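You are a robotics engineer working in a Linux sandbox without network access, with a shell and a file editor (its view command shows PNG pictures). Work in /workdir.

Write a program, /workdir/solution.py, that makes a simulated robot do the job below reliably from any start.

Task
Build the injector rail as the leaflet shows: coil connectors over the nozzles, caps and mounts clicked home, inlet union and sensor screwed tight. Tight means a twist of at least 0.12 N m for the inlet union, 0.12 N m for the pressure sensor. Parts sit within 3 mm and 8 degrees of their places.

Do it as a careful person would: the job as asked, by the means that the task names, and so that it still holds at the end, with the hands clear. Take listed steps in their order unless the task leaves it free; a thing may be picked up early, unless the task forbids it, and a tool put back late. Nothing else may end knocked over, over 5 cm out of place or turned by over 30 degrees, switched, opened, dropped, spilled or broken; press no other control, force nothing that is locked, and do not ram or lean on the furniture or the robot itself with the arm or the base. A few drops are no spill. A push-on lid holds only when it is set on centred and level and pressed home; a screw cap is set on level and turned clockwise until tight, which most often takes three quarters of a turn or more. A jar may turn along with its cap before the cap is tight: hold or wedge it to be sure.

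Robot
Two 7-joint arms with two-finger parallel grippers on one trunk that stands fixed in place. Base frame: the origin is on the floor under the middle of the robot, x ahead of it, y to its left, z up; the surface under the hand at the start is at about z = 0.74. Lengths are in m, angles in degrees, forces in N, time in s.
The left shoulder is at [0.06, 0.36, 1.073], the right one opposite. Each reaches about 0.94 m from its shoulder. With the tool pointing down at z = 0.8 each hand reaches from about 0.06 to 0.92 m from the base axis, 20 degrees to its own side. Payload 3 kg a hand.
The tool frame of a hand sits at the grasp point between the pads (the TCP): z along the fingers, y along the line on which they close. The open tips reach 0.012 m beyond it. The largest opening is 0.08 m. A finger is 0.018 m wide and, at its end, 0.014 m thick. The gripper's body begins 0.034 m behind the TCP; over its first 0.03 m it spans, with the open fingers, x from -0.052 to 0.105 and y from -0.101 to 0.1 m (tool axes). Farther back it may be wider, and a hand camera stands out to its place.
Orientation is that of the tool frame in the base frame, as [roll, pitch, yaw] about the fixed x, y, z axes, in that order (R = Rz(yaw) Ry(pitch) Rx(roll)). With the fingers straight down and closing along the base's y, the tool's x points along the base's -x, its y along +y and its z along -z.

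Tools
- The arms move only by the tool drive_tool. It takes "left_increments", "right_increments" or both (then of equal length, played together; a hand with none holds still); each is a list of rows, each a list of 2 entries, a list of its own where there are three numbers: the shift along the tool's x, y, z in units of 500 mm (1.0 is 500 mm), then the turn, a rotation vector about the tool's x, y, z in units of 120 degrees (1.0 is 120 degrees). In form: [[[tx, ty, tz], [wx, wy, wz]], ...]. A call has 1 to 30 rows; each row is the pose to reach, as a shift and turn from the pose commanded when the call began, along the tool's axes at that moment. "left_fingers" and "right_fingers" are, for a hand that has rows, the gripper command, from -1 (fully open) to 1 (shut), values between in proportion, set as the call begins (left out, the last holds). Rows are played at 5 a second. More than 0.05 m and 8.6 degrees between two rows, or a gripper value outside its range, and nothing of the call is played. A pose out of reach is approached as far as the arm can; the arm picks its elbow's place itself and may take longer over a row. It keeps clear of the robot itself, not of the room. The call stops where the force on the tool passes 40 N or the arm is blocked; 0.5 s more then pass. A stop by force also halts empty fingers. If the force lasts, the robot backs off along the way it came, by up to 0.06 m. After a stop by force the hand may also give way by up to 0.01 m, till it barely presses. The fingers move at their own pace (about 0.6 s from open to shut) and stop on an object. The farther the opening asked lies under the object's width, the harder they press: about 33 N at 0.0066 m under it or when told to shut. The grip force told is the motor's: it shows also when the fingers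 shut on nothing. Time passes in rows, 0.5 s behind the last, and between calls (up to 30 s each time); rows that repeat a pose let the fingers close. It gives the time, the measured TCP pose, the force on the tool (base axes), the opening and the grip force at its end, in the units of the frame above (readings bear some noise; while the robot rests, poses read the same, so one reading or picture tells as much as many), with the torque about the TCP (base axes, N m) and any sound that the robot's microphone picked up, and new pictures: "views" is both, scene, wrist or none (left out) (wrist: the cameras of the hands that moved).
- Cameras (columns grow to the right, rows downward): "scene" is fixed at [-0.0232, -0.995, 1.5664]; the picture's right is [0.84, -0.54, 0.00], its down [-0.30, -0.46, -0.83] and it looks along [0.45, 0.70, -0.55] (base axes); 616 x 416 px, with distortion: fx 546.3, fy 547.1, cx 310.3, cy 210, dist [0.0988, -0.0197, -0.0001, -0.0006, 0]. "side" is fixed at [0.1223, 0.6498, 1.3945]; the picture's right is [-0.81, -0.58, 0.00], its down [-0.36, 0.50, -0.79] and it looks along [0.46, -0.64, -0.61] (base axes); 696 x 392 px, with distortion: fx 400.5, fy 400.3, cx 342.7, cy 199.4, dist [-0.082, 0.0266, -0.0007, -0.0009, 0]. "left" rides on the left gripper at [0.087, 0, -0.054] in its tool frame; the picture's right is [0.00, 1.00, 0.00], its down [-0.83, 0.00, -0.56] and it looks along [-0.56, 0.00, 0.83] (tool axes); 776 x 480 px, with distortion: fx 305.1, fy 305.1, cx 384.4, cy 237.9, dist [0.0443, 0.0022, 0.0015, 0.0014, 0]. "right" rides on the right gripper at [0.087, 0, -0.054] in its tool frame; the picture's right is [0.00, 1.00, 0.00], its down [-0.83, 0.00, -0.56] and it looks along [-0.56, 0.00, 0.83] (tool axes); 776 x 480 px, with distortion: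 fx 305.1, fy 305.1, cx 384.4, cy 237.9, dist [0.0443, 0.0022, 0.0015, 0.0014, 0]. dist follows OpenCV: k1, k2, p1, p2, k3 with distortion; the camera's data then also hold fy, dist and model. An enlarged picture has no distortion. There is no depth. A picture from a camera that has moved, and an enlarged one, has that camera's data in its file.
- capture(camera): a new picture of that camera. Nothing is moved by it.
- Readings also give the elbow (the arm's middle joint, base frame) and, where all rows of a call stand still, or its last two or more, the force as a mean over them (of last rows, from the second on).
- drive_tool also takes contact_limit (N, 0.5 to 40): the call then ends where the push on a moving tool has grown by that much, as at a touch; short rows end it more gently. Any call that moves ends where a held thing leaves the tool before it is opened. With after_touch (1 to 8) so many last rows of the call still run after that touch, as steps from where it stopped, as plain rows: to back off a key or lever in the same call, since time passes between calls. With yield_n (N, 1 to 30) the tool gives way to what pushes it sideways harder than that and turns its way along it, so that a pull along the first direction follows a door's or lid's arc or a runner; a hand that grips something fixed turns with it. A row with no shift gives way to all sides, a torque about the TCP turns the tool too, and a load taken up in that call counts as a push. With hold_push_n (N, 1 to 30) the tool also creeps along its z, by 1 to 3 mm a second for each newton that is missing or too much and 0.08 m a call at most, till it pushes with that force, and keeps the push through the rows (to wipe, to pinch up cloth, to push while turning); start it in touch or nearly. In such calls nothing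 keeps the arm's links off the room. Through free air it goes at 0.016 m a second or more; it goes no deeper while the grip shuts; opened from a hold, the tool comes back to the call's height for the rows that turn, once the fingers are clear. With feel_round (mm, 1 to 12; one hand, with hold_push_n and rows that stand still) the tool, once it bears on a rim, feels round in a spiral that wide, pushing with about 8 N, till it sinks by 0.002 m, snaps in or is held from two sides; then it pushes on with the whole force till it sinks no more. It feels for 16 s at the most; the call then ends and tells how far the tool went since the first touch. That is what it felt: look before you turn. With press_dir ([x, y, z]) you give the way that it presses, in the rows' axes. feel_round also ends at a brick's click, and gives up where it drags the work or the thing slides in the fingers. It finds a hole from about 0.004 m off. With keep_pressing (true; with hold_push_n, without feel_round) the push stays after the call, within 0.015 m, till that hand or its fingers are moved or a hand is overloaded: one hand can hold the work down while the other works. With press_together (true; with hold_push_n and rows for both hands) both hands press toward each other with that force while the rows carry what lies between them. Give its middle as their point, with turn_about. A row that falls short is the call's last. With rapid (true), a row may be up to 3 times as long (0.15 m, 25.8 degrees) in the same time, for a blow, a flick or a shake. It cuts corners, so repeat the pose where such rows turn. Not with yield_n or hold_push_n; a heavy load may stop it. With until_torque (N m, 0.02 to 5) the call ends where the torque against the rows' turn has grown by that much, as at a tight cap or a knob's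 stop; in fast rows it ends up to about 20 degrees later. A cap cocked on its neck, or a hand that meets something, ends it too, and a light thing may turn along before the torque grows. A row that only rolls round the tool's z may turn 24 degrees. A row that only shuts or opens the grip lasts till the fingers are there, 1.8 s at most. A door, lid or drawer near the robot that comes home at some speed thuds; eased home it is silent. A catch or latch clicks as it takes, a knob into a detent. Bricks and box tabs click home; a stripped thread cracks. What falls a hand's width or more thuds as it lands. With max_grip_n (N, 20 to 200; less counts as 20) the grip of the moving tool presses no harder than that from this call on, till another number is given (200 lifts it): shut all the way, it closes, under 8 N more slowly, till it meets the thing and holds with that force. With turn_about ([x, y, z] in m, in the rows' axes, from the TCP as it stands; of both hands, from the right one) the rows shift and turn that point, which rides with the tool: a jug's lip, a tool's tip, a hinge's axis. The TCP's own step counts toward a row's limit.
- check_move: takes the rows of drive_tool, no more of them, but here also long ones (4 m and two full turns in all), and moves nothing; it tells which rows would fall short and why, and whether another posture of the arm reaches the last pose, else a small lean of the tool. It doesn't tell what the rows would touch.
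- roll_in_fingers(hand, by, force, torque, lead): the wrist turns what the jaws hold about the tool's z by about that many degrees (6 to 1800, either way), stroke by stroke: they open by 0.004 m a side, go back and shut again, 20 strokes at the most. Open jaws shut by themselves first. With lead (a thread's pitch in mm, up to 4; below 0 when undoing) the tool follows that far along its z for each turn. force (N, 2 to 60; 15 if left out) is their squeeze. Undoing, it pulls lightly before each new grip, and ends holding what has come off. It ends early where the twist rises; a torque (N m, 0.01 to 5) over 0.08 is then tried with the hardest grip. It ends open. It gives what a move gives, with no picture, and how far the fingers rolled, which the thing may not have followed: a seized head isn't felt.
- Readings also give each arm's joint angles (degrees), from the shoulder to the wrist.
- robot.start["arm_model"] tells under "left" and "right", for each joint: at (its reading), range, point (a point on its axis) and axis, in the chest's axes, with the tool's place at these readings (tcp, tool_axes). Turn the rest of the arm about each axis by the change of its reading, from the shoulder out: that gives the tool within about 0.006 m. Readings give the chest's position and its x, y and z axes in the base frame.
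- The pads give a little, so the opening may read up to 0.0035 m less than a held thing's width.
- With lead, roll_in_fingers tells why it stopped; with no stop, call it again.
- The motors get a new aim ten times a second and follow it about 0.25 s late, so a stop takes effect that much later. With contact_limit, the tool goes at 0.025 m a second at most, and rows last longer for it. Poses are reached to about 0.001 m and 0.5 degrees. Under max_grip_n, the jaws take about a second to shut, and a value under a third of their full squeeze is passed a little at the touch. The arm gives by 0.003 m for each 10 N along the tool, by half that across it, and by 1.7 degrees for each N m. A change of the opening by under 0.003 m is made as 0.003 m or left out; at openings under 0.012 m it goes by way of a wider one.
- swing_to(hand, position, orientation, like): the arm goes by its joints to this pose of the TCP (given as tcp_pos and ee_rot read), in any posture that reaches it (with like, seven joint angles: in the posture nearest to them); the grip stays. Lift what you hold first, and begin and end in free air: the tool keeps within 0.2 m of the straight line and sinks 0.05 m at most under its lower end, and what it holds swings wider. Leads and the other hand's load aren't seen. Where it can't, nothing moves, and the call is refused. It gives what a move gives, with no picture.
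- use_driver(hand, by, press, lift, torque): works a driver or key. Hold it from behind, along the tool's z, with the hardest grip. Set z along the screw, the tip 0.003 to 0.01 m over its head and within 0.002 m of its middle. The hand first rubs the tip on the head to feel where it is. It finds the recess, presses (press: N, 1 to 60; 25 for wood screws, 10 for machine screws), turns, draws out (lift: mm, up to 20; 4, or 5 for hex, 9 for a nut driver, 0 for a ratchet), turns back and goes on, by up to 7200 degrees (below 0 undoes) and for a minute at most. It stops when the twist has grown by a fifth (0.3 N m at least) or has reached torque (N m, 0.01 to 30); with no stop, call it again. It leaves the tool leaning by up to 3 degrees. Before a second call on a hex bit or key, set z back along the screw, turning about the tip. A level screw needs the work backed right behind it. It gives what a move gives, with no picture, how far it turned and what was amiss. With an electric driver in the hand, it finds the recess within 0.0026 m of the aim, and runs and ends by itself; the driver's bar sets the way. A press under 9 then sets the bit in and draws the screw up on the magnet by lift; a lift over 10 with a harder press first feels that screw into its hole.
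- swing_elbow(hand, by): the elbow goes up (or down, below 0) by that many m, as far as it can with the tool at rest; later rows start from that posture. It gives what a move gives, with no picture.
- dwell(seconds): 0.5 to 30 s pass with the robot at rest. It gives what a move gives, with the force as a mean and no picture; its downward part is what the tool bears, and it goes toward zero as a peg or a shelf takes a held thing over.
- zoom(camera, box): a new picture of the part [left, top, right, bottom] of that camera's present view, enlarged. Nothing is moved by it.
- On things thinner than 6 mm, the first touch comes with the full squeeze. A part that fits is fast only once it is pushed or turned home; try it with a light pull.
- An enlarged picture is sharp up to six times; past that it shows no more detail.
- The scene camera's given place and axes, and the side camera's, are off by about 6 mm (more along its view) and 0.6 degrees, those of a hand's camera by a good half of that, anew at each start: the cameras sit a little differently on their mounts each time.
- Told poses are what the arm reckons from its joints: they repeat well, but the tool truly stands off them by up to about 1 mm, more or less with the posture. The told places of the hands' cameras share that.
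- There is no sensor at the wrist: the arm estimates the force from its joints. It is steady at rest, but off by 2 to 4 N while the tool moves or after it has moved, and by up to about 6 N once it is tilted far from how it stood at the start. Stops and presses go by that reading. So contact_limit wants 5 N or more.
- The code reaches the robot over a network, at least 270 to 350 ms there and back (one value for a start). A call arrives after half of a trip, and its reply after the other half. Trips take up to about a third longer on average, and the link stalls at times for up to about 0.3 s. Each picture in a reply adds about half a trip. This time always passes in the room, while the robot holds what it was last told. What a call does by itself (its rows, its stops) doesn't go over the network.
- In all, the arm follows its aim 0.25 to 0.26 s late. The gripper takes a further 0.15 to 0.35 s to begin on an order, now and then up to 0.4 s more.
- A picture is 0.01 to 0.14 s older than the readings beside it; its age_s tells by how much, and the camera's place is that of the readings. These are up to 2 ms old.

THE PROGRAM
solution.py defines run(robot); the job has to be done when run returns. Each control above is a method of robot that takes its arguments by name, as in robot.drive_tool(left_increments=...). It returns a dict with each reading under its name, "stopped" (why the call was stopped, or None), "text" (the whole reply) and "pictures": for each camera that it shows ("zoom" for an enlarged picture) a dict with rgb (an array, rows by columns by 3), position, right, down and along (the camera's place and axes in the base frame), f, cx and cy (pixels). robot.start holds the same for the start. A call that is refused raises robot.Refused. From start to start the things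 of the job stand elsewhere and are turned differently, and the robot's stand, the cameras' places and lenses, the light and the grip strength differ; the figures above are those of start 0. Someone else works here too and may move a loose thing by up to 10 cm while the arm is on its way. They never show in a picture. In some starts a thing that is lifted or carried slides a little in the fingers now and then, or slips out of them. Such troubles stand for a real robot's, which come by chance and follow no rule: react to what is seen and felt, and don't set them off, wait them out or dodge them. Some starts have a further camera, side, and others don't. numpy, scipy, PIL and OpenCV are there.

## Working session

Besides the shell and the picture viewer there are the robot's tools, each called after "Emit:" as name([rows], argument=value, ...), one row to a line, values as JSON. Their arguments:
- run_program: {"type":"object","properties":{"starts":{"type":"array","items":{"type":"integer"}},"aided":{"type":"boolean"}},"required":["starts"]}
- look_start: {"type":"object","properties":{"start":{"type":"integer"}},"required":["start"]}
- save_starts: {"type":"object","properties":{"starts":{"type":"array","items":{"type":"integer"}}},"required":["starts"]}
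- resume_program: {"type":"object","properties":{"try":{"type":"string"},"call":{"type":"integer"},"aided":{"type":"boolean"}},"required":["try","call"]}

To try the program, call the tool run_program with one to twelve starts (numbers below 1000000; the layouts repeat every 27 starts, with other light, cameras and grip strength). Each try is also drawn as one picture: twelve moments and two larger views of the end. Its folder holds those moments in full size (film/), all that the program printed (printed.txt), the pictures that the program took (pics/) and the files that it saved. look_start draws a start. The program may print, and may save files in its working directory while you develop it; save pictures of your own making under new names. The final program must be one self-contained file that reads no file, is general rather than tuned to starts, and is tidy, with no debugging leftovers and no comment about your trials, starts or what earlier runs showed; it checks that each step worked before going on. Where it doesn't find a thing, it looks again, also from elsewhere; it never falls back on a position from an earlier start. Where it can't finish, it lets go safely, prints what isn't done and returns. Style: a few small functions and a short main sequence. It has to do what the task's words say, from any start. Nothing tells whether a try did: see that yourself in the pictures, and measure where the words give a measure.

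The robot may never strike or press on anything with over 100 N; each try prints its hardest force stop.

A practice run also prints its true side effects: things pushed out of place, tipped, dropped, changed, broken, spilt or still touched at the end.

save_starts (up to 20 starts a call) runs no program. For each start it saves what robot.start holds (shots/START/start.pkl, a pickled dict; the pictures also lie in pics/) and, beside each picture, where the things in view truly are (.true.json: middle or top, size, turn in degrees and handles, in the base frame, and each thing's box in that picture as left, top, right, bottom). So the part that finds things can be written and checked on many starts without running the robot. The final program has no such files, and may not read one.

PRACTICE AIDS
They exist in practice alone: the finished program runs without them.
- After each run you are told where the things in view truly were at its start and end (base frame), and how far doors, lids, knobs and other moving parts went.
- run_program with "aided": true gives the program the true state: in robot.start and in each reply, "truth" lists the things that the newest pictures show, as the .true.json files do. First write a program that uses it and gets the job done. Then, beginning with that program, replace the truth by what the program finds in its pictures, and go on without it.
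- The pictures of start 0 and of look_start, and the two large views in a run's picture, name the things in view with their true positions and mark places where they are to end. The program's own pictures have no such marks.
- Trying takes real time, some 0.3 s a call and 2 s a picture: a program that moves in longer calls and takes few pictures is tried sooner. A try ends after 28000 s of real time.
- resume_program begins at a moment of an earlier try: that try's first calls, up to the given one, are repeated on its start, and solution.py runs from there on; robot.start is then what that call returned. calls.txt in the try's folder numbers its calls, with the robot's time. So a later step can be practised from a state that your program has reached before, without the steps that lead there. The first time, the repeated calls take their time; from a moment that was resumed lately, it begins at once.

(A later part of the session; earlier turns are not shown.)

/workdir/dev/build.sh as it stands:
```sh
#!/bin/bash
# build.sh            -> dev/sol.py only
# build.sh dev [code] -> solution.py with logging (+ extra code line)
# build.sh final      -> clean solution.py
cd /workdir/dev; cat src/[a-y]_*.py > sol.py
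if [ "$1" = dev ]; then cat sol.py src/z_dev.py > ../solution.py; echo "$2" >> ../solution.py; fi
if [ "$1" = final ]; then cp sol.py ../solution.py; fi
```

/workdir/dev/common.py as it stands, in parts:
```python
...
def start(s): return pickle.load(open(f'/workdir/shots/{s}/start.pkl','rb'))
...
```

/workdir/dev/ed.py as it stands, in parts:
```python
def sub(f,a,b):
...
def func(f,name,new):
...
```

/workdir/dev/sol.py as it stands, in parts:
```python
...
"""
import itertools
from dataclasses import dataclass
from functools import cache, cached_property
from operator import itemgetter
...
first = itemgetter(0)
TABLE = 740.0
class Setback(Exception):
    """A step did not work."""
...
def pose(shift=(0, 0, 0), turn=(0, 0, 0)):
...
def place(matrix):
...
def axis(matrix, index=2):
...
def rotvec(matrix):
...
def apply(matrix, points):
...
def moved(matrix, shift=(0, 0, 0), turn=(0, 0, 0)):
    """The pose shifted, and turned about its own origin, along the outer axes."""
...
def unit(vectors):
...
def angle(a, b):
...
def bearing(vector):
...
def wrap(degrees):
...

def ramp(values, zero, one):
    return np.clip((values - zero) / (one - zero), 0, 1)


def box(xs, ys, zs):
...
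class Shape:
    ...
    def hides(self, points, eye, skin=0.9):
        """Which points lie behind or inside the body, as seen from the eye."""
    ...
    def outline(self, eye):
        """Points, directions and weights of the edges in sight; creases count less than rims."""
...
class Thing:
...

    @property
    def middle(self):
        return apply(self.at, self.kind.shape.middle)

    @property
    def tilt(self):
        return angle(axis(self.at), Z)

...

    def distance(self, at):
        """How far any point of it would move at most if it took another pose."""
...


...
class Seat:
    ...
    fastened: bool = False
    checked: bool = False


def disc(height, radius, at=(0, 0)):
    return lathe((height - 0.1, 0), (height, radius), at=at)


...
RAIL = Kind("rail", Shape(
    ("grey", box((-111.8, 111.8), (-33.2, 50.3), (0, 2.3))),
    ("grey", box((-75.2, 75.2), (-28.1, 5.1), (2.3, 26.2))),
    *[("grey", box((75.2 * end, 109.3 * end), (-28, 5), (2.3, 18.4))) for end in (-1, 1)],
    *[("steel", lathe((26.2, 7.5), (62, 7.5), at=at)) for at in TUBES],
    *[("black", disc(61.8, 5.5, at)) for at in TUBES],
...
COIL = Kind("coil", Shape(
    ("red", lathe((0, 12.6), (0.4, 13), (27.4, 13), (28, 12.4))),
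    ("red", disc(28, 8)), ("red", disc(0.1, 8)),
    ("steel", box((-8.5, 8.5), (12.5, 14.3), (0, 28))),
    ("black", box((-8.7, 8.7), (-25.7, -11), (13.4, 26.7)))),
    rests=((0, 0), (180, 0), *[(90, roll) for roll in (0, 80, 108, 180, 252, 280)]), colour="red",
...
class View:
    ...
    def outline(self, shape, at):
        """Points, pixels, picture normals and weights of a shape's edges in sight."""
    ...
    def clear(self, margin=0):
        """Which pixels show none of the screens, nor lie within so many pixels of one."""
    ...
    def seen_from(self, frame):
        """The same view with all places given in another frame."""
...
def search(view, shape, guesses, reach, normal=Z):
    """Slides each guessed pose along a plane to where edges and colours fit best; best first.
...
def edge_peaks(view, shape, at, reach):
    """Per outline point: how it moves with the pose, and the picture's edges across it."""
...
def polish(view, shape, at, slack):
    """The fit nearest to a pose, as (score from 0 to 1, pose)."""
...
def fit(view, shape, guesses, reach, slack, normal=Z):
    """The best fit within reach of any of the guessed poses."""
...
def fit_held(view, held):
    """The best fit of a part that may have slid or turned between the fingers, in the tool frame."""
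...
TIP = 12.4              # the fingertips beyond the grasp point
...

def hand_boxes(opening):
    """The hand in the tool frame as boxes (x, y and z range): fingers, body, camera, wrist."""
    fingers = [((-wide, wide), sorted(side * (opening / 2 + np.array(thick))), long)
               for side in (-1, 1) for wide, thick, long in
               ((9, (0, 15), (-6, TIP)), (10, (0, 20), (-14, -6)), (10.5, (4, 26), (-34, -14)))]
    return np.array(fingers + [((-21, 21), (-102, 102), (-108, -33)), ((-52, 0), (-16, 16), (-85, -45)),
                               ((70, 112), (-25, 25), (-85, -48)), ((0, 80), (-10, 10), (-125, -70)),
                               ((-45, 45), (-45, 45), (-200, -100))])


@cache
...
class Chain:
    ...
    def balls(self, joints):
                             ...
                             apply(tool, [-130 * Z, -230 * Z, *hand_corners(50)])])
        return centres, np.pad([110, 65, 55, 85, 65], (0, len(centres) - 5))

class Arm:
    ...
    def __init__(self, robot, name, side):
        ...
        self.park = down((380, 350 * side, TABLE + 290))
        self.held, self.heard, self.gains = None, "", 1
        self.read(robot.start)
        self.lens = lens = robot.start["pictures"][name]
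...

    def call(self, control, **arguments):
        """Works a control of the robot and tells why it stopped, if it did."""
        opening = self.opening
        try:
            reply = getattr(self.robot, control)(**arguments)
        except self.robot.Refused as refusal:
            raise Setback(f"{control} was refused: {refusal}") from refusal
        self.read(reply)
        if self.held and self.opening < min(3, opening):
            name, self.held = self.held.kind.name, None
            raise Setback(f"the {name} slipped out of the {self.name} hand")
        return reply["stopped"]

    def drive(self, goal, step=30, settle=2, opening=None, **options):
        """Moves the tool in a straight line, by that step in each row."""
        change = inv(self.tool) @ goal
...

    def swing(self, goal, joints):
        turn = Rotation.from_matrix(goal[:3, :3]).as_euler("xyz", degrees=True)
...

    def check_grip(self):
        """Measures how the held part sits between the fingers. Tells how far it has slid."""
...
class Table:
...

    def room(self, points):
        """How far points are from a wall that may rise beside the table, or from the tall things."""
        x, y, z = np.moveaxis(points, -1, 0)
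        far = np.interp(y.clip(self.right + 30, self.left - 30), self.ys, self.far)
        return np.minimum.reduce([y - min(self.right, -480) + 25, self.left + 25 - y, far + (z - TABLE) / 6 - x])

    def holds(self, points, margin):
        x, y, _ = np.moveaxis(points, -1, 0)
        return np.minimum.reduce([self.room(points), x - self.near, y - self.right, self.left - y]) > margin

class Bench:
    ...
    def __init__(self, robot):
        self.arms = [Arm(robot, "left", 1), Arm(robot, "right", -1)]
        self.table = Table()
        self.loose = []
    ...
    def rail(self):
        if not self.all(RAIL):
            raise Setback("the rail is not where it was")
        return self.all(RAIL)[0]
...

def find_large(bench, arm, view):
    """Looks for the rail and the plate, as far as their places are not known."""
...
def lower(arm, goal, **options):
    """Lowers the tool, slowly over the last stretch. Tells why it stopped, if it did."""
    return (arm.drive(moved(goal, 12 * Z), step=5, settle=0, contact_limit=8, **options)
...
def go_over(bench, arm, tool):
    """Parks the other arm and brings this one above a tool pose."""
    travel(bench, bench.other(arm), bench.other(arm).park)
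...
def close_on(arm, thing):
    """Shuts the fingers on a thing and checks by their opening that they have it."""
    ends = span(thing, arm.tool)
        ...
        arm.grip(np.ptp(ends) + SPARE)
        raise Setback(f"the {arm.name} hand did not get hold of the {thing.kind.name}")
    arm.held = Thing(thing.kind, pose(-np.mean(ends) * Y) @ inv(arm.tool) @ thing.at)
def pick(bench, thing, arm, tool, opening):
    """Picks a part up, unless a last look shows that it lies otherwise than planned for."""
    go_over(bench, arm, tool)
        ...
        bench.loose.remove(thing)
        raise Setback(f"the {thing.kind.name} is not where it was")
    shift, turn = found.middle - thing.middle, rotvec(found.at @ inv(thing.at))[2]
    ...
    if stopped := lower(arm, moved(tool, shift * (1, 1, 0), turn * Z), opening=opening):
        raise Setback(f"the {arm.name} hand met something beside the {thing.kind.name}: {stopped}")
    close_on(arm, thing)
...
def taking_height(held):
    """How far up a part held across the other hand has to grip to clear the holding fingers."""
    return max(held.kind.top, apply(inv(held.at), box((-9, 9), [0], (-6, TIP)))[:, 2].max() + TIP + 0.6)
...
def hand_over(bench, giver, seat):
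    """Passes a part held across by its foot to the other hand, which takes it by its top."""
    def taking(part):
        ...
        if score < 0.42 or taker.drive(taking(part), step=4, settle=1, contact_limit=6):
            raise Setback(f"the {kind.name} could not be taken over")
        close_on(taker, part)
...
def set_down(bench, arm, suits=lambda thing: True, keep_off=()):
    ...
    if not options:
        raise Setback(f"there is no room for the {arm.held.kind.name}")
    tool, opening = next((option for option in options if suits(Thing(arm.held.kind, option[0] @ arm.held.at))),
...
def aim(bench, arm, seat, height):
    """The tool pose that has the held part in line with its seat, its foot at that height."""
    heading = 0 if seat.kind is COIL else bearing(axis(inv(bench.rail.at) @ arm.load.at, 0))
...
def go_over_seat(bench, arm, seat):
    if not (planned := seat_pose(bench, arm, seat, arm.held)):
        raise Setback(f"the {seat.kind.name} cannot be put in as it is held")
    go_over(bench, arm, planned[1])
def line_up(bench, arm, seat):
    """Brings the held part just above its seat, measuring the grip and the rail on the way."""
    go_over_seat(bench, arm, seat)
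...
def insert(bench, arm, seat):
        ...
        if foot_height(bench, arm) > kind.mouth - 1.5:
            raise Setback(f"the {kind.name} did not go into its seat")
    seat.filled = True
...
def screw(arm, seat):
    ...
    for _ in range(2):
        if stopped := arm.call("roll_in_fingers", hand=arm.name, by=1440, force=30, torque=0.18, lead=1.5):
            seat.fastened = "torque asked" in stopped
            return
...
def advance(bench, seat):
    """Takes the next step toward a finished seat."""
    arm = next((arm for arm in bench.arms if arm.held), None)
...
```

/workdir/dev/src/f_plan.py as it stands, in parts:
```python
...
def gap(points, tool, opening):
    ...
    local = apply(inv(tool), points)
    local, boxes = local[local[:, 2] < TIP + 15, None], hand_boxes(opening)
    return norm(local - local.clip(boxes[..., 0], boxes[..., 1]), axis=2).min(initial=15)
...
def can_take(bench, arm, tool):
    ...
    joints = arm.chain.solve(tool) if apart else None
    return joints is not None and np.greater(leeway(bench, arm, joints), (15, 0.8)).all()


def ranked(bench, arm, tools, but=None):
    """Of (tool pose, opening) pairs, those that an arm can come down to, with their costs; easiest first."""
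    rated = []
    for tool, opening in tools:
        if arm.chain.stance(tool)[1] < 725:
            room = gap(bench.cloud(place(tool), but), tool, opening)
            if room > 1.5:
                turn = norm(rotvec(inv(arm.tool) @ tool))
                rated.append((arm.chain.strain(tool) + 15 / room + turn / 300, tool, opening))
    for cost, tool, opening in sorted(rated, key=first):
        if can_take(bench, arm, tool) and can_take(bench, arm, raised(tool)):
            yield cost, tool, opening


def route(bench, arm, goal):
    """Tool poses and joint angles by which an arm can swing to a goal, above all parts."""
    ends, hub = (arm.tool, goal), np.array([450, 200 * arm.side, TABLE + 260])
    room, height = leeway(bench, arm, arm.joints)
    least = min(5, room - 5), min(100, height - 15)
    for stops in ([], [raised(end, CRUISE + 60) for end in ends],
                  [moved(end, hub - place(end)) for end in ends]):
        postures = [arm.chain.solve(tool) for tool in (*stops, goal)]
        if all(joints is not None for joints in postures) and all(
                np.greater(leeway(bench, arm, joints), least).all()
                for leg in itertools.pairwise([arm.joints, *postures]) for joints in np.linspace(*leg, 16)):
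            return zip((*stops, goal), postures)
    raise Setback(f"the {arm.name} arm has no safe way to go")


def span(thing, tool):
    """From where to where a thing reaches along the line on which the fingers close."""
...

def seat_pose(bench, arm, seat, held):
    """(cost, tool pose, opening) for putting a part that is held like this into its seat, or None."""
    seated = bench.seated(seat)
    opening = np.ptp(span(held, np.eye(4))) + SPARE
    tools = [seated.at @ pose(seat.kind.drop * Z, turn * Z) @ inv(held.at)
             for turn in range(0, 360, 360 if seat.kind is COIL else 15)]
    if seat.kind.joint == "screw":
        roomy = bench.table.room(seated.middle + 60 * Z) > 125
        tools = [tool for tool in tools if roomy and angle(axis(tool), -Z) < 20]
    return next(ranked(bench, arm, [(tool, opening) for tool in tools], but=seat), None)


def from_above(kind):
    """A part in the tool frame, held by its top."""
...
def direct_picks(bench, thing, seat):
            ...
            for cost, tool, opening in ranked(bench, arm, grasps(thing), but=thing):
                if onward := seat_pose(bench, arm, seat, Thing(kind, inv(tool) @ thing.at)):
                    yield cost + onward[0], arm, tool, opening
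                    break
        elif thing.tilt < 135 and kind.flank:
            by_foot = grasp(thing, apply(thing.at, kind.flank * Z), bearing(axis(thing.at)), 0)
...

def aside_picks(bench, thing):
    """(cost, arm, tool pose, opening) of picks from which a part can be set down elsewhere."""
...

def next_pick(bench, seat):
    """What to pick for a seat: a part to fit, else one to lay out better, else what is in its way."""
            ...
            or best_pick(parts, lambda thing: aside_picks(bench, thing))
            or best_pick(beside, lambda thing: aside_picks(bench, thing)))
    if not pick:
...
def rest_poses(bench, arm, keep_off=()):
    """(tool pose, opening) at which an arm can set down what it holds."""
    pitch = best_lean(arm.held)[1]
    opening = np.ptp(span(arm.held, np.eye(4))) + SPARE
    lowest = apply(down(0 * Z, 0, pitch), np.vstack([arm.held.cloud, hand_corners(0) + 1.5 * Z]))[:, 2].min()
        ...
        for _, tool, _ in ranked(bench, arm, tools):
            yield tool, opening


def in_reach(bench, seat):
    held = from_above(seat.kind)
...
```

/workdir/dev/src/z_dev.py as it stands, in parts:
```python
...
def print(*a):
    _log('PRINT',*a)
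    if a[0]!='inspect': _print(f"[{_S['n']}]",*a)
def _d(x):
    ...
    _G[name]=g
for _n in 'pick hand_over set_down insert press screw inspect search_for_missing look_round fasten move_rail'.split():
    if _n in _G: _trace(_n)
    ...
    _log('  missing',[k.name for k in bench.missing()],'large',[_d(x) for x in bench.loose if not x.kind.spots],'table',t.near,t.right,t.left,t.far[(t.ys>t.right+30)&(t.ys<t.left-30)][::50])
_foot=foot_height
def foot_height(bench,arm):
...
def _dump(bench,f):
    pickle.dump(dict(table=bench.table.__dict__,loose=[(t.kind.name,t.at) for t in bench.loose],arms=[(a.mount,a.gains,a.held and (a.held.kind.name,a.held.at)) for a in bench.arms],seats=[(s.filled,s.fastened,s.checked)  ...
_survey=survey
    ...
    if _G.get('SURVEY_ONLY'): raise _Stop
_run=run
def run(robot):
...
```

```bash
cd /workdir/dev; cp -r src src_015; cat > e1.py <<'E'
from ed import *
import re,glob
sub('a','import itertools\n','import itertools\nfrom copy import copy\n')
sub('b','''    @property
    def cloud(self):''','''    @property
    def lies(self):
        return 45 < self.tilt < 135

    @property
    def cloud(self):''')
sub('a','''def ramp(''','''def near(a, b, distance, degrees=181):
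    return norm(place(a) - place(b)) < distance and norm(rotvec(inv(a) @ b)) < degrees


def ramp(''')
func('g','near','')
# ---- arms
func('d','hand_boxes','''
def hand_boxes(opening):
    """The hand in the tool frame as boxes (x, y and z range): fingers, body, camera, wrist."""
    fingers = [((-wide, wide), sorted(side * (opening / 2 + np.array(thick))), long)
               for side in (-1, 1) for wide, thick, long in
               ((9, (0, 15), (-6, TIP)), (10, (0, 20), (-14, -6)), (10.5, (4, 26), (-34, -14)))]
    return np.array(fingers + [((-21, 21), (-102, 102), (-108, -33)), ((-52, 0), (-16, 16), (-85, -45)),
                               ((70, 112), (-25, 25), (-85, -48)), ((0, 80), (-10, 10), (-125, -70)),
                               ((-30, 30), (-90, 90), (-158, -103)), ((-45, 45), (-35, 35), (-200, -100))])
''')
sub('d','[110, 65, 55, 85, 65]','[110, 65, 55, 50, 65]')
sub('d','''        self.held, self.heard, self.gains = None, "", 1
''','''        self.other, self.held, self.heard, self.gains = None, None, "", 1
        self.failed = []    # poses above the places where something went wrong
''')
func('d','call','''
    def call(self, control, **arguments):
        """Works a control of the robot and tells why it stopped, if it did."""
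        try:
            reply = getattr(self.robot, control)(**arguments)
        except self.robot.Refused as refusal:
            raise Setback(f"{control} was refused: {refusal}") from refusal
        self.read(reply)
        self.other.read(reply)
        for arm in self, self.other:
            if arm.held and arm.opening < 3:
                name, arm.held = arm.held.kind.name, None
                raise Setback(f"the {name} slipped out of the {arm.name} hand")
        return reply["stopped"]
''')
sub('d','''    def swing(self''','''    def push(self, force, **options):
        """Presses straight down."""
        self.drive(self.tool, hold_push_n=force, press_dir=list(-self.tool[2, :3]), **options)

    def swing(self''')
func('d','check_grip','''
    def sight_held(self):
        """How the held part seems to sit between the fingers."""
        view = self.look(self.load.middle, self.held.kind.shape.radius + 10)
        return fit_held(view.seen_from(self.tool), self.held)[1]
''')
# ---- bench
func('e','room','''
    def room(self, points):
        """How far points are from a wall that may rise beside the table, or from the leaning stands."""
        x, y, z = np.moveaxis(points, -1, 0)
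        far = np.interp(y.clip(self.right + 30, self.left - 30), self.ys, self.far)
        lean = np.interp(z - TABLE, (0, 60, 150, 220, 280, 400), (10, 25, 25, 10, 10, 130))
        return np.minimum.reduce([y - min(self.right, -480) + 10, self.left + 10 - y, far + lean - x])
''')
sub('e','[self.room(points), x - self.near, y - self.right, self.left - y]','[self.room(points) - 10, x - self.near, y - self.right]')
sub('e','''        self.arms = [Arm(robot, "left", 1), Arm(robot, "right", -1)]
''','''        self.arms = left, right = Arm(robot, "left", 1), Arm(robot, "right", -1)
        left.other, right.other = right, left
        self.errand = left, left.park    # which arm was last sent where
''')
func('e','other','')
for f in glob.glob('src/[a-y]_*.py'):
    s=open(f).read(); s=re.sub(r'bench\.other\((\w+)\)',r'\1.other',s); open(f,'w').write(s)
sub('e','''def find_large(''','''def is_filled(view, rail, seated):
    """Whether a view shows a part in its seat rather than the edges of the rail that it would hide."""
    shape, at = seated.kind.shape, seated.at
    _, offsets, strengths, _ = edge_peaks(view, RAIL.shape, rail.at, 1.5)
    met = (strengths * (abs(offsets) < 0.45)).max(1, initial=0)
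    hidden = shape.hides(apply(inv(at), view.outline(RAIL.shape, rail.at)[0]), apply(inv(at), view.eye), 0.6)
    view.screens.append((RAIL.shape, rail.at))
    score = max(polish(view, shape, at @ pose(turn=turn * Z), (0.2, 0.2, 0.3, 0.1, 0.1, 4))[0]
                for turn in range(0, 360 // (seated.kind.sides or 360), 15))
    return score - met[hidden].sum() / max(hidden.sum(), 1)


def find_large(''')
# ---- plan
sub('f','(15, 0.8)','(0, 0.8)')
func('f','ranked','''
def ranked(bench, arm, tools, but=None):
    """Of (tool pose, opening) pairs, those that an arm can come down to, with their costs; easiest first."""
    rated = []
    for tool, opening in tools:
        failures = [near(raised(tool), goal, 8, 10) for goal in arm.failed if near(raised(tool), goal, 15)]
        if arm.chain.stance(tool)[1] < 725 and sum(failures) < 2:
            room = min(gap(bench.cloud(place(tool), but), tool, opening),
                       bench.table.room(apply(tool, hand_corners(round(opening)))).min())
            if room > 1.5:
                cost = arm.chain.strain(tool) + 15 / room + norm(rotvec(inv(arm.tool) @ tool)) / 300
                rated.append((cost + len(failures) + sum(failures), tool, opening))
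    for cost, tool, opening in sorted(rated, key=first):
        if can_take(bench, arm, tool) and can_take(bench, arm, raised(tool)):
            yield cost, tool, opening
''')
func('f','route','''
def route(bench, arm, goal):
    """Tool poses and joint angles by which an arm can swing to a goal, above all parts."""
    ends, hub = (arm.tool, goal), np.array([450, 200 * arm.side, TABLE + 260])
    for stops in ([], [raised(end, CRUISE + 60) for end in ends], [moved(end, (-80, 0, 30)) for end in ends],
                  [moved(end, hub - place(end)) for end in ends]):
        postures = [arm.chain.solve(tool) for tool in (*stops, goal)]
        if all(joints is not None for joints in postures):
            way = [leeway(bench, arm, joints)
                   for leg in itertools.pairwise([arm.joints, *postures]) for joints in np.linspace(*leg, 16)]
            if (way > np.min([way[0], way[-1], (10, 115)], axis=0) - (5, 15)).all():
                return zip((*stops, goal), postures)
    raise Setback(f"the {arm.name} arm has no safe way to go")
''')
func('f','grasps','''
def grasps(thing, skews=(0,)):
    """All ways to take a part: from above if it stands, by its flanks or its ends if it lies."""
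    kind = thing.kind
    if thing.lies:
        along, across = axis(thing.at), np.cross(axis(thing.at), Z)
        holds = [(thing.middle + shift * way, bearing(way) + turn)
                 for way in (along, across) for turn in (0, 180) for shift in (0, -5, 5)]
    else:
        point = thing.middle + (kind.top - kind.shape.length / 2) * Z
        holds = [(point, bearing(axis(thing.at, 0)) + turn) for turn in range(0, 360, 90 if kind is COIL else 15)]
    return [grasp(thing, point, yaw + skew, pitch) for pitch in PITCHES for skew in skews for point, yaw in holds]


def as_held(thing, tool):
    """A thing in the tool frame, once the closing fingers have squared and centred it."""
    skew = (bearing(axis(tool, 1)) - bearing(axis(thing.at, 2 * thing.lies)) + 45) % 90 - 45
    on_table = thing.middle[2] < TABLE + 30 and (thing.lies or thing.kind is COIL)
    held = Thing(thing.kind, inv(moved(tool, turn=-skew * on_table * Z)) @ thing.at)
    return Thing(held.kind, pose(-np.mean(span(held)) * Y) @ held.at)
''')
sub('f','def span(thing, tool):','def span(thing, tool=np.eye(4)):')
func('f','seat_pose','''
def seat_pose(bench, arm, seat, held):
    """(cost, tool pose, opening) for putting a part that is held like this into its seat, or None."""
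    seated, opening = bench.seated(seat), np.ptp(span(held)) + SPARE
    cramped = seat.kind.joint == "screw" and bench.table.room(seated.middle + 60 * Z) < 122
    if cramped or angle(axis(held.at), -Z) > 32:
        return None
    tools = [seated.at @ pose(seat.kind.drop * Z, turn * Z) @ inv(held.at)
             for turn in range(0, 360, 360 if seat.kind is COIL else 15)]
    return next(ranked(bench, arm, [(tool, opening) for tool in tools], but=seat), None)
''')
func('f','from_above','''
def from_above(kind, yaw=0):
    """A part in the tool frame, held by its top."""
    return Thing(kind, inv(down(kind.shape.middle * Y + kind.top * Z, yaw)))


def seat_visits(bench, seat):
    """(cost, arm, tool pose, opening) for the ways in which a hand can come straight down to a seat."""
    for arm in bench.arms:
        for yaw in (0, 180) if seat.kind is COIL else (0,):
            if planned := seat_pose(bench, arm, seat, from_above(seat.kind, yaw)):
                yield planned[0], arm, *planned[1:]
''')
sub('f','seat_pose(bench, arm, seat, Thing(kind, inv(tool) @ thing.at))','seat_pose(bench, arm, seat, as_held(thing, tool))')
sub('f','elif thing.tilt < 135 and kind.flank','elif thing.lies and kind.flank')
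func('f','aside_picks','''
def aside_picks(bench, thing, skews=(0,)):
    """(cost, arm, tool pose, opening) of picks from which a part can be set down elsewhere."""
    for arm in bench.arms:
        for cost, tool, opening in ranked(bench, arm, grasps(thing, skews), but=thing):
            yield cost + best_lean(as_held(thing, tool))[0], arm, tool, opening
''')
sub('f','''            or best_pick(beside,''','''            or best_pick(parts, lambda thing: aside_picks(bench, thing, skews=(-28, -14, 14, 28)))
            or best_pick(beside,''')
sub('f','span(arm.held, np.eye(4))','span(arm.held)')
func('f','in_reach','''
def workable(bench, at):
    """Whether the seats that are left could all be reached if the rail stood like that."""
    planned = copy(bench)
    planned.loose = [Thing(RAIL, at)]
    for index, seat in enumerate(bench.seats):
        planned.seats = [Seat(earlier.kind, earlier.spot, filled=True) for earlier in bench.seats[:index]]
        if not seat.checked and not any(seat_visits(planned, seat)):
            return False
    return True


def swept(rail, goal):
    return [Thing(RAIL, moved(rail.at, share * (place(goal) - place(rail.at)), share * rotvec(goal @ inv(rail.at))))
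            for share in np.linspace(0.25, 1, 4)]


def in_the_way(bench, goal):
    """The things that the rail would meet on its way to a pose."""
    points = np.vstack([rail.cloud[::3] for rail in swept(bench.rail, goal)])
    return [thing for thing in bench.loose if thing is not bench.rail
            and norm((points[:, None] - thing.cloud[::5])[..., :2], axis=2).min() < 9]


def rail_slide(bench):
    """The least move of the rail that brings its seats within reach: (goal, arm, tool pose, opening)."""
    rail = bench.rail
    holds = [grasp(rail, apply(rail.at, (x, -11.5, z)), bearing(axis(rail.at, 0)) + turn, pitch)
             for x, z in ((0, 32), (-34, 32), (34, 32), (-96, 19), (96, 19))
             for turn in (0, 180) for pitch in PITCHES]
    holds = sorted(((cost, arm, *hold) for arm in bench.arms for cost, *hold in ranked(bench, arm, holds)), key=first)
    moves = box((0, -15, -30, -45, -70, -100, 40), (0, -20, 20, -60, 60), (0, -12, 12, -25, 25))
    for x, y, turn in sorted(moves, key=norm)[1:]:
        goal = moved(rail.at, (x, y, 0), turn * Z)
        if workable(bench, moved(goal, 12 * X)) and all(thing.kind.spots for thing in in_the_way(bench, goal)):
            for _, arm, tool, opening in holds:
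                if can_take(bench, arm, goal @ inv(rail.at) @ tool):
                    return goal, arm, tool, opening
    raise Setback("the rail cannot be brought within reach")
''')
E
python e1.py
cat > src/g_steps.py <<'E'


# ---------------------------------------------------------------- moving about

def rise(arm):
    """Goes straight up. After a press, part of the first stroke only takes the push off."""
    for _ in range(3):
        if arm.tool[2, 3] > CRUISE - 5:
            return
        arm.drive(raised(arm.tool), step=20, settle=1)
    raise Setback(f"the {arm.name} hand cannot rise")


def lower(arm, goal, **options):
    """Lowers the tool, slowly over the last stretch. Tells why it stopped, if it did."""
    return (arm.drive(moved(goal, 12 * Z), step=5, settle=0, contact_limit=8, **options)
            or arm.drive(goal, step=2, settle=1, contact_limit=8))


def travel(bench, arm, goal):
    rise(arm)
    if not near(arm.tool, goal, 6, 6):
        for tool, joints in route(bench, arm, goal):
            arm.swing(tool, joints)


def go_over(bench, arm, tool):
    """Parks the other arm and brings this one above a tool pose."""
    bench.errand = arm, raised(tool)
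    travel(bench, arm.other, arm.other.park)
    travel(bench, arm, raised(tool))


def calibrate(bench, arm):
    for x in (400, 440, 480):
        go_over(bench, arm, down((x, 250 * arm.side, TABLE + 160), 0, -30))
        if arm.calibrate():
            return


def scan_from(bench, x, y, yaw=0, mapping=False):
    """Scans the table from above a place, if an arm can safely get there."""
    y = np.clip(y, bench.table.right + 130, bench.table.left - 130)
    arm, tool = bench.arms[int(y < 0)], down((x, y, TABLE + 230), yaw)
    if can_take(bench, arm, tool):
        with suppress(Setback):
            go_over(bench, arm, tool)
            scan(bench, arm, mapping)


def survey(bench):
    for arm in bench.arms:
        calibrate(bench, arm)
        for x, y in (420, 90), (640, 90), (640, 320), (420, 320), (420, 550), (640, 550):
            if bench.table.holds(np.array([x, (y - 80) * arm.side, TABLE]), 0):
                scan_from(bench, x, y * arm.side, mapping=True)


def look_round(bench, kind):
    """Looks from where the hand is, then from ever farther off, until the rail and all such parts are found."""
    arm = min(bench.arms, key=lambda arm: (arm.parked, not arm.held))
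    point = place(arm.tool)
    go_over(bench, arm, arm.tool)
    scan(bench, arm)
    sights = box((420, 570, 720), np.arange(bench.table.right + 150, bench.table.left, 190), [TABLE])
    for yaw, sight in itertools.product((0, 90, -90), sorted(sights, key=lambda sight: norm(sight - point))):
        if {RAIL, kind} & set(bench.missing()):
            scan_from(bench, *sight[:2], yaw)


# ---------------------------------------------------------------- handling parts

def close_on(arm, thing):
    """Shuts the fingers on a thing and checks by their opening that they have it."""
    held = as_held(thing, arm.tool)
    widths = np.ptp(span(held)), np.ptp(span(thing, arm.tool))
    arm.grip(0)
    if not max(min(widths) - 6, 3) < arm.opening < max(widths) + 3:
        arm.grip(max(widths) + SPARE)
        raise Setback(f"the {arm.name} hand did not get hold of the {thing.kind.name}")
    arm.held = held


def take(arm, thing, tool, opening):
    if stopped := lower(arm, tool, opening=opening):
        raise Setback(f"the {arm.name} hand met something beside the {thing.kind.name}: {stopped}")
    close_on(arm, thing)


def let_go(arm):
    arm.grip(min(arm.opening + SPARE, 80))
    rise(arm)


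def pick(bench, thing, arm, tool, opening):
    """Picks a part up, unless a last look shows that it lies otherwise than planned for."""
    go_over(bench, arm, tool)
    level = thing.cloud[:, 2].min()
    found = identify(bench.look(arm, thing.middle, 45, but=thing), thing.middle, [thing.kind],
                     level=level if level > TABLE + 6 else TABLE)
    if not found:
        bench.loose.remove(thing)
        raise Setback(f"the {thing.kind.name} is not where it was")
    shift, turn = found.middle - thing.middle, rotvec(found.at @ inv(thing.at))[2]
    changed = norm(shift) > 5 or abs(turn) > 10 or angle(axis(found.at), axis(thing.at)) > 15
    thing.at = found.at
    if not changed:
        take(arm, thing, moved(tool, shift * (1, 1, 0), turn * Z), opening)
        bench.loose.remove(thing)
        rise(arm)


def bare_place(bench, arm, suits=None, keep_off=()):
    """A tool pose at which to set the held part down, if possible such that it suits what comes next."""
    tools = rest_poses(bench, arm, keep_off)
    tools = list(itertools.islice(tools, 40 if suits else 1))
    if not tools:
        raise Setback(f"there is no room for the {arm.held.kind.name}")
    return next((tool for tool in tools if suits and suits(Thing(arm.held.kind, tool @ arm.held.at))), tools[0])


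def check_grip(bench, arm):
    """Tells whether the held part sits as before. If not, it is taken over bare table to be measured."""
    at = arm.sight_held()
    steady = arm.held.distance(at) < 2.5
    if not steady:
        go_over(bench, arm, bare_place(bench, arm))
        at = arm.sight_held()
    arm.held.at = at
    return steady


def set_down(bench, arm, **wishes):
    tool = bare_place(bench, arm, **wishes)
    go_over(bench, arm, tool)
    lower(arm, moved(tool, -1 * Z))
    bench.loose.append(arm.load)
    let_go(arm)


def taking_height(held):
    """How far up a part held across the other hand has to grip to clear the holding fingers."""
    return max(held.kind.top, apply(inv(held.at), box((-9, 9), [0], (-6, TIP)))[:, 2].max() + TIP + 0.6)


def can_hand_over(bench, giver, seat):
    held = giver.held
    return (held.kind.flank and angle(axis(held.at), -X) < 25 and taking_height(held) < held.kind.top + 4.5
            and seat_pose(bench, giver.other, seat, from_above(held.kind)))


def hand_over(bench, giver, seat):
    """Passes a part held across by its foot to the other hand, which takes it by its top."""
    def taking(part):
        return down(apply(part.at, taking_height(giver.held) * Z), bearing(-axis(part.at)), part.tilt)

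    taker, kind = giver.other, seat.kind
    point = max(box((420, 480, 540, 600), [0], [CRUISE + 25]),
                key=lambda point: min(norm((bench.rail.cloud - point)[:, :2], axis=1).min(), 80))
    meeting = down(point, -90 * giver.side, 45)
    go_over(bench, giver, meeting)
    check_grip(bench, giver)
    if not can_hand_over(bench, giver, seat):
        return
    go_over(bench, giver, meeting)
    part = giver.load
    travel(bench, taker, taking(part) @ pose(-90 * Z))
    try:
        taker.reach(taking(part) @ pose(-28 * Z), step=20, opening=36)
        view = taker.look(part.middle, 32)
        view.screens.append((finger_shape(round(giver.opening)), giver.tool))
        score, part.at = fit(view, kind.shape, [part.at], 6, (2, 2, 2, 1, 1, 1), unit(part.middle - view.eye))
        if score < 0.42 or taker.drive(taking(part), step=4, settle=1, contact_limit=6):
            raise Setback(f"the {kind.name} could not be taken over")
        close_on(taker, part)
    finally:
        empty = giver if taker.held else taker
        empty.grip(36)
        empty.drive(empty.tool @ pose(-60 * Z), step=20, settle=0)


def sight_rail(bench, arm, point, radius):
    """Measures the rail anew, round a point on it."""
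    rail = bench.rail
    if not follow(bench, arm, rail, apply(rail.at, point), radius):
        bench.loose.remove(rail)
        raise Setback("the rail is not where it was")


def draw_rail_near(bench):
    """Takes the next step to bring all seats within reach: clears the rail's way, or slides it."""
    rail = bench.rail
    goal, arm, tool, opening = rail_slide(bench)
    if blocking := in_the_way(bench, goal):
        thing, arm, tool, opening = any_pick(bench, blocking)
        pick(bench, thing, arm, tool, opening)
        if arm.held:
            set_down(bench, arm, keep_off=swept(rail, goal))
        return
    hold = inv(rail.at) @ tool
    go_over(bench, arm, tool)
    sight_rail(bench, arm, place(hold), 110)
    take(arm, rail, rail.at @ hold, opening)
    arm.held = None
    arm.drive(goal @ hold, step=3, contact_limit=20)
    rail.at = arm.tool @ inv(hold)
    let_go(arm)
    sight_rail(bench, arm, place(hold), 110)


# ---------------------------------------------------------------- fitting parts

def aim(bench, arm, seat, height):
    """The tool pose that has the held part in line with its seat, its foot at that height."""
    heading = 0 if seat.kind is COIL else bearing(axis(inv(bench.rail.at) @ arm.load.at, 0))
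    return bench.rail.at @ pose((*seat.spot, height), heading * Z) @ inv(arm.held.at)


def foot_height(bench, arm):
    return place(inv(bench.rail.at) @ arm.load.at)[2]


def go_over_seat(bench, arm, seat):
    if not (planned := seat_pose(bench, arm, seat, arm.held)):
        raise Setback(f"the {seat.kind.name} cannot be put in as it is held")
    go_over(bench, arm, planned[1])


def come_to_seat(bench, arm, seat):
    go_over_seat(bench, arm, seat)
    sight_rail(bench, arm, seat.mouth, 110)
    go_over_seat(bench, arm, seat)
    arm.reach(aim(bench, arm, seat, seat.kind.mouth + 11), step=5, contact_limit=8)


def line_up(bench, arm, seat):
    """Brings the held part just above its seat, measuring the grip and the rail on the way."""
    come_to_seat(bench, arm, seat)
    if not check_grip(bench, arm):
        come_to_seat(bench, arm, seat)
    sight_rail(bench, arm, seat.mouth, 60)
    arm.reach(aim(bench, arm, seat, seat.kind.mouth + 8))


def slide_in(bench, arm, seat):
    """Lowers the held part into its seat, feeling for the way in if it lands on the rim."""
    kind = seat.kind
    depth = kind.home + kind.drop - 2
    arm.drive(aim(bench, arm, seat, depth), step=2, contact_limit=8)
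    if foot_height(bench, arm) > kind.mouth - 1.5:
        arm.push(10, feel_round=4)
        height = foot_height(bench, arm)
        if height > kind.mouth - 1.5:
            raise Setback(f"the {kind.name} did not go into its seat")
        if kind.joint == "loose":
            arm.drive(moved(arm.tool, (depth - height) * Z), step=2, contact_limit=8)


def fasten(arm, seat):
    """Clicks or screws home the part that the hand holds in its seat, and lets go of it."""
    held = arm.held
    if seat.kind.joint == "click":
        arm.push(30, settle=7)
        seat.fastened = "snap" in arm.heard or "click" in arm.heard
    elif seat.kind.joint == "screw" and norm(held.middle[:2]) < 1.8 and angle(axis(held.at), -Z) < 5:
        for _ in range(4):
            if stopped := arm.call("roll_in_fingers", hand=arm.name, by=1440, force=30, torque=0.18, lead=1.5):
                seat.fastened = "torque asked" in stopped
                break
    let_go(arm)


def insert(bench, arm, seat):
    go_over_seat(bench, arm, seat)
    check_grip(bench, arm)
    try:
        line_up(bench, arm, seat)
        arm.heard = ""
        slide_in(bench, arm, seat)
        fasten(arm, seat)
    finally:
        seat.filled = not arm.held


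def inspect(bench, seat):
    """Looks whether a part sits in its seat as it should, and takes hold of it again if it is not fast."""
    kind = seat.kind
    if not (visit := best_pick([seat], lambda seat: seat_visits(bench, seat))):
        raise Setback(f"the seat of the {kind.name} is out of reach")
    _, arm, tool, opening = visit
    hold = inv(bench.rail.at) @ tool
    go_over(bench, arm, tool)
    sight_rail(bench, arm, seat.mouth, 80)
    seated = bench.seated(seat)
    view = bench.look(arm, apply(bench.rail.at, seat.mouth), 80, but=seat)
    view.screens = [screen for screen in view.screens if screen[0] is not RAIL.shape]
    seat.filled = is_filled(view, bench.rail, seated) > 0.08 or seat.fastened
    if not seat.filled:
        raise Setback(f"the {kind.name} is not in its seat")
    if kind is COIL:
        guesses = [seated.at @ pose(turn=turn * Z) for turn in range(0, 360, 10)]
        at = fit(view, kind.shape, guesses, 1, (0.3, 0.3, 1, 0.5, 0.5, 6))[1]
        if not near(at, seated.at, 3, 5):
            seat.filled = False
            bench.loose.append(Thing(kind, at))
            raise Setback("the coil sits askew")
    seat.checked = seat.fastened or kind.joint == "loose"
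    if not seat.checked:
        take(arm, seated, bench.rail.at @ hold, opening)
        fasten(arm, seat)


def advance(bench, seat):
    """Takes the next step toward a finished seat."""
    arm = next((arm for arm in bench.arms if arm.held), None)
    if arm and (seat.filled or arm.held.kind is not seat.kind):
        set_down(bench, arm)
    elif arm and seat_pose(bench, arm, seat, arm.held):
        insert(bench, arm, seat)
    elif arm and can_hand_over(bench, arm, seat):
        hand_over(bench, arm, seat)
    elif arm:
        set_down(bench, arm, suits=lambda thing: any(direct_picks(bench, thing, seat)))
    elif seat.filled:
        inspect(bench, seat)
    elif not workable(bench, bench.rail.at):
        draw_rail_near(bench)
    else:
        pick(bench, *next_pick(bench, seat))


def complete(bench, seat):
    """Works on a seat until it is checked; after a setback, looks round and goes on from what is seen."""
    upset, setbacks = seat.kind in bench.missing(), 0
    for _ in range(40):
        try:
            if upset:
                look_round(bench, seat.kind)
            advance(bench, seat)
            upset = False
        except Setback as setback:
            print(f"Setback: {setback}.")
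            arm, goal = bench.errand
            arm.failed.append(goal)
            upset, setbacks = True, setbacks + 1
        if seat.checked or setbacks > 10:
            break
    for arm in bench.arms:
        arm.failed.clear()
    if not seat.checked:
        raise Setback(f"the {seat.kind.name} could not be fitted")


def stand_clear(bench):
    for arm in bench.arms:
        with suppress(Setback):
            if arm.held:
                set_down(bench, arm)
        with suppress(Setback):
            go_over(bench, arm, arm.park)


def run(robot):
    bench = Bench(robot)
    try:
        survey(bench)
        for seat in bench.seats:
            complete(bench, seat)
        print("The rail is built.")
    except Setback as setback:
        print(f"Stopped: {setback}. Not done:", ", ".join(seat.kind.name for seat in bench.seats if not seat.checked))
    stand_clear(bench)
E
cat > e2.py <<'E'
from ed import *
sub('a','from copy import copy\n','from contextlib import suppress\nfrom copy import copy\n')
sub('b','''    checked: bool = False
''','''    checked: bool = False

    @property
    def mouth(self):
        return *self.spot, self.kind.mouth
''')
func('f','next_pick','''
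def any_pick(bench, parts):
    """A pick to lay one of the parts out better, else to clear away what is beside them."""
    beside = [thing for thing in bench.loose
              if thing.kind.spots and any(norm(thing.middle - part.middle) < 70 for part in parts)]
    pick = (best_pick(parts, lambda thing: aside_picks(bench, thing))
            or best_pick(parts, lambda thing: aside_picks(bench, thing, skews=(-28, -14, 14, 28)))
            or best_pick(beside, lambda thing: aside_picks(bench, thing)))
    if not pick:
        raise Setback("the next part cannot be picked up")
    return pick


def next_pick(bench, seat):
    parts = bench.all(seat.kind)
    return best_pick(parts, lambda thing: direct_picks(bench, thing, seat)) or any_pick(bench, parts)
''')
sub('f','''    """(tool pose, opening) at which an arm can set down what it holds."""''','''    """Tool poses at which an arm can set down what it holds."""''')
sub('f','''            yield tool, opening
''','''            yield tool
''')
E
python e2.py; echo >> src/f_plan.py; ./build.sh; python -c "import sol"; cat t9.py | head -50
```

```text
from t_fit import *
from vv import lv
V=[]
for f in ['0/v0025','0/v0055','1/v0054','4/v0013']:
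    v=lv(f'../runs/014_start{f}_id.pkl'); v.screens=[]; V.append((v,v.onto(v.size/2,(TABLE+10)*Z)))
for r in sorted(r for r in os.listdir('../runs') if r[:3]=='007'):
    T,D=load(r)
    V+=[(mk(d,C[r,d['hand']]),np.array(d['thing']['centre'])*1000) for d in D if d['tag']=='inlet union']
A=[fit(v,UNION.shape,resting(UNION,UNION.rests[0],p),20,(2,2,.8,4,4,6))[1] for v,p in V]
def sh(p):
    r0,c0,r1,z1,rc,z2,R,z3,rs,b0,b1,b2,L,rb,rt=p
    return Shape(("brass",lathe((0,r0),(c0,r1),(z1,r1))),("brass",lathe((z1,rc),(z2,R),(z3,R),sides=6)),("brass",lathe((z3,rs),(b0,rs))),*[("brass",lathe((a,rb),(b,rt))) for a,b in((b0,b1),(b1,b2),(b2,L))])
def sc(S):
    R=[refine([v],S,at,(1,1,1,2,2,2),(0.35,0.2)) for (v,_),at in zip(V,A)]; return np.mean([r[0] for r in R]),R
p=np.array([4.2,1,5,7,10.7,7.8,11.5,17,4.8,24,29.3,34.6,40,6,4.8]); print(len(V),sc(UNION.shape)[0]); b,R=sc(sh(p)); print(b)
for st in(.4,.4,.2,.2,.1):
    for i in range(len(p)):
        if i==12: continue
        for d in(st,-st):
            q=p.copy(); q[i]+=d; s,R2=sc(sh(q))
            if s>b+1e-4: p,b,R=q,s,R2; break
    A=[r[1] for r in R]; b,R=sc(sh(p)); print(round(b,3),p)
print(np.array([r[0] for r in R])); print(np.array([[Thing(UNION,a).tilt,Thing(UNION,a).middle[2]-TABLE] for a in A]).T)
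```

```bash
cd /workdir/dev; cat > e3.py <<'E'
from ed import *
func('g','let_go','''
def let_go(arm):
    if arm.held:
        arm.grip(np.ptp(span(arm.held)) + SPARE)
    rise(arm)
''')
func('g','fasten','''
def screw(arm):
    """Turns the held part until the twist rises. Tells whether it is tight."""
    for _ in range(4):
        if stopped := arm.call("roll_in_fingers", hand=arm.name, by=1440, force=30, torque=0.18, lead=1.5):
            return "torque asked" in stopped
    return False


def fasten(arm, seat):
    """Clicks or screws home the part that the hand holds in its seat, and lets go of it."""
    centred = norm(arm.held.middle[:2]) < 1.8 and angle(axis(arm.held.at), -Z) < 5
    try:
        if seat.kind.joint == "click":
            arm.push(30, settle=7)
            seat.fastened = "snap" in arm.heard or "click" in arm.heard
        elif seat.kind.joint == "screw" and centred:
            seat.fastened = screw(arm)
    finally:
        let_go(arm)
''')
func('g','look_round','''
def look_round(bench, kind):
    """Looks from where the hand is, then from all sides. Tells whether the rail and all such parts are found."""
    def found():
        return not {RAIL, kind} & set(bench.missing())

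    arm = min(bench.arms, key=lambda arm: (arm.parked, not arm.held))
    point = place(arm.tool)
    go_over(bench, arm, arm.tool)
    scan(bench, arm)
    sights = box((420, 570, 720), np.arange(bench.table.right + 150, bench.table.left, 190), [TABLE])
    for yaw, sight in itertools.product((0, 90, -90), sorted(sights, key=lambda sight: norm(sight - point))):
        if not found():
            scan_from(bench, *sight[:2], yaw)
    return found()
''')
sub('g','''            if upset:
                look_round(bench, seat.kind)
''','''            if upset and not look_round(bench, seat.kind):
                break
''')
func('g','draw_rail_near','''
def draw_rail_near(bench, goal, arm, tool, opening):
    """Takes the next step to bring all seats within reach: clears the rail's way, or slides it."""
    rail = bench.rail
    if blocking := in_the_way(bench, goal):
        thing, arm, tool, opening = any_pick(bench, blocking)
        pick(bench, thing, arm, tool, opening)
        if arm.held:
            set_down(bench, arm, keep_off=swept(rail, goal))
        return
    hold = inv(rail.at) @ tool
    go_over(bench, arm, tool)
    sight_rail(bench, arm, place(hold), 110)
    take(arm, rail, rail.at @ hold, opening)
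    try:
        arm.drive(goal @ hold, step=3, contact_limit=20)
        rail.at = arm.tool @ inv(hold)
    finally:
        let_go(arm)
    sight_rail(bench, arm, place(hold), 110)
''')
sub('g','''    elif not workable(bench, bench.rail.at):
        draw_rail_near(bench)''','''    elif slide := rail_slide(bench):
        draw_rail_near(bench, *slide)''')
func('f','rail_slide','''
def rail_holds(bench):
    """(cost, arm, tool pose, opening) for taking the rail by its block or by an end; easiest first."""
    rail = bench.rail
    tools = [grasp(rail, apply(rail.at, (x, -11.5, z)), bearing(axis(rail.at, 0)) + turn, pitch)
             for x, z in ((0, 32), (-34, 32), (34, 32), (-96, 19), (96, 19))
             for turn in (0, 180) for pitch in PITCHES]
    return sorted(((cost, arm, *hold) for arm in bench.arms for cost, *hold in ranked(bench, arm, tools)), key=first)


def rail_slide(bench):
    """The least move of the rail that brings all seats well within reach, as (goal, arm, tool pose, opening).

    None if there is no need for one, or no way.
    """
    rail = bench.rail
    if workable(bench, moved(rail.at, 10 * X)) or not (holds := rail_holds(bench)):
        return None
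    moves = box((0, -15, -30, -45, -70, -100, 40), (0, -20, 20, -60, 60), (0, -12, 12, -25, 25))
    for x, y, turn in sorted(moves, key=norm)[1:]:
        goal = moved(rail.at, (x, y, 0), turn * Z)
        if workable(bench, moved(goal, 15 * X)) and all(thing.kind.spots for thing in in_the_way(bench, goal)):
            for _, arm, tool, opening in holds:
                if can_take(bench, arm, goal @ inv(rail.at) @ tool):
                    return goal, arm, tool, opening
    return None
''')
sub('e','''def is_filled(view, rail, seated):
    """Whether a view shows a part in its seat rather than the edges of the rail that it would hide."""''','''def presence(view, rail, seated):
    """How much better a view shows a part in its seat than the edges of the rail that it would hide."""''')
sub('g','is_filled(','presence(')
s=open('src/z_dev.py').read()
s=s.replace("'pick hand_over set_down insert press screw inspect search_for_missing look_round fasten move_rail'","'pick hand_over set_down insert inspect look_round fasten draw_rail_near bare_place'")
s=s.replace("    if a[0]!='inspect': _print","    _print")
s=s.replace("_foot=foot_height","""_pres=presence
def presence(view,rail,seated):
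    _snap(view,[(seated.kind,seated.at),(RAIL,rail.at)],'presence'); p=_pres(view,rail,seated); _log('  presence',seated.kind.name,f'{p:.2f}'); return p
_foot=foot_height""")
s=s.replace("_run=run","""_adv=advance
def advance(bench,seat): _dump(bench,f"b{_S['n']:04d}.pkl"); _adv(bench,seat)
_run=run""")
s=s.replace("table=bench.table.__dict__,","table={k:v for k,v in bench.table.__dict__.items() if k!='votes' or f=='survey.pkl'},poses=[(a.tool,a.joints,a.opening,a.failed) for a in bench.arms],")
open('src/z_dev.py','w').write(s)
E
python e3.py; ./build.sh
cat > lb.py <<'E'
from vv import *
from common import start,truth
import types,re,time
def loadbench(f):
    s=int(re.search(r'start(\d+)',f).group(1))%27
    b=Bench(types.SimpleNamespace(start=start(s))); d=pickle.load(open(f,'rb'))
    b.table.__dict__.update(d['table']); b.loose=[Thing(KN[k],at) for k,at in d['loose']]
    for i,a in enumerate(b.arms):
        a.tool=a.park; a.joints=a.chain.solve(a.park)
        if 'poses' in d: a.tool,a.joints,a.opening,a.failed=d['poses'][i]
        if 'arms' in d and len(d['arms'][i])>2 and d['arms'][i][2]: a.held=Thing(KN[d['arms'][i][2][0]],d['arms'][i][2][1])
    for s,x in zip(b.seats,d.get('seats',[])): s.filled,s.fastened,s.checked=x
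    return b
def D(x):
    if isinstance(x,Thing): return f"{x.kind.name}@{(x.middle-TABLE*Z).round()} t{x.tilt:.0f} h{bearing(axis(x.at,0)):.0f}"
    if isinstance(x,Arm): return x.name
    if isinstance(x,np.ndarray) and x.shape==(4,4): return f"{(place(x)-TABLE*Z).round()} y{wrap(bearing(axis(x,1))-90):.0f} p{np.degrees(np.arcsin(-x[2,0])):.0f}"
    if isinstance(x,(tuple,list)): return ' '.join(D(y) for y in x)
    if isinstance(x,float): return f'{x:.1f}'
    return str(x)
if __name__=='__main__':
  for f in sys.argv[1:]:
    b=loadbench(f); print(f,D(b.rail)); t=time.time(); s=rail_slide(b); print(' slide',s and (place(s[0])-place(b.rail.at),rotvec(s[0]@inv(b.rail.at))[2],D(s[1:]),D(in_the_way(b,s[0]))),round(time.time()-t,1))
    for t in b.loose:
        if t.kind.spots:
            n=[bool(any(direct_picks(b,t,s))) for s in b.seats if s.kind is t.kind]
            if not all(n): print('  ',D(t),n,'aside',D(next(aside_picks(b,t),None)),'| skew',D(next(aside_picks(b,t,(-28,-14,14,28)),None)))
E
export OMP_NUM_THREADS=1; python lb.py ../runs/014_start4/survey.pkl ../runs/015*/survey.pkl
```

```text
../runs/014_start4/survey.pkl rail@[792. 101.  32.] t0 h-89
 slide (array([-45.,  -0.,   0.]), np.float64(-12.000000000000002), 'left [779. 197.  20.] y-89 p12 43.0', 'pressure sensor@[692.  92.  12.] t90 h-84') 2.1
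   rubber mount@[535.  19.  10.] t90 h-97 [True, False] aside 13.5 left [540.  18.  15.] y-7 p0 30.0 | skew 13.5 left [539.  17.  15.] y-21 p0 32.8
   rubber mount@[577. -77.  10.] t90 h-159 [True, False] aside 14.2 left [576. -72.  14.] y-69 p0 30.0 | skew 14.0 left [574. -75.  14.] y-41 p0 34.2
   pressure sensor@[692.  92.  12.] t90 h-84 [False] aside 13.5 left [687.  91.  15.] y6 p0 32.8 | skew 13.4 left [687.  92.  15.] y-8 p0 35.2
   plunger@[ 749. -271.   17.] t0 h-1 [False, True, True, True] aside 1.4 right [ 749. -271.   31.] y-1 p0 19.9 | skew 1.4 right [ 749. -271.   31.] y-0 p0 19.9
../runs/015_start0/survey.pkl rail@[608. -21.  31.] t0 h-91
 slide None 0.4
   rubber mount@[ 742. -102.   10.] t90 h-56 [False, False] aside 18.4 left [739. -98.  16.] y-56 p12 46.5 | skew 17.4 left [ 742. -102.   16.] y-42 p12 46.9
   inlet union@[ 771. -221.   11.] t98 h-43 [False] aside 14.1 right [ 768. -225.   15.] y52 p0 30.1 | skew 14.0 right [ 767. -222.   15.] y24 p0 36.1
../runs/015_start1/survey.pkl rail@[ 550. -140.   31.] t0 h-153
 slide None 0.4
   coil@[626. 265.  14.] t0 h146 [True, True, True, False] aside 1.1 left [626. 266.  26.] y-34 p0 48.7 | skew 1.1 left [626. 266.  26.] y-6 p0 51.8
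   coil@[707. 221.  14.] t0 h-138 [True, True, True, False] aside 1.3 left [707. 221.  26.] y-48 p0 36.0 | skew 1.3 left [707. 221.  26.] y-20 p0 39.8
   rubber mount@[ 816. -170.   10.] t90 h137 [False, False] aside None | skew 15.1 right [ 812. -172.   16.] y19 p12 34.5
   rubber mount@[ 473. -319.   10.] t90 h-170 [True, False] aside 13.3 right [ 478. -318.   15.] y10 p0 46.5 | skew 13.3 right [ 478. -319.   15.] y-4 p0 46.9
../runs/015_start2/survey.pkl rail@[470.   2.  31.] t0 h-134
 slide None 0.3
```

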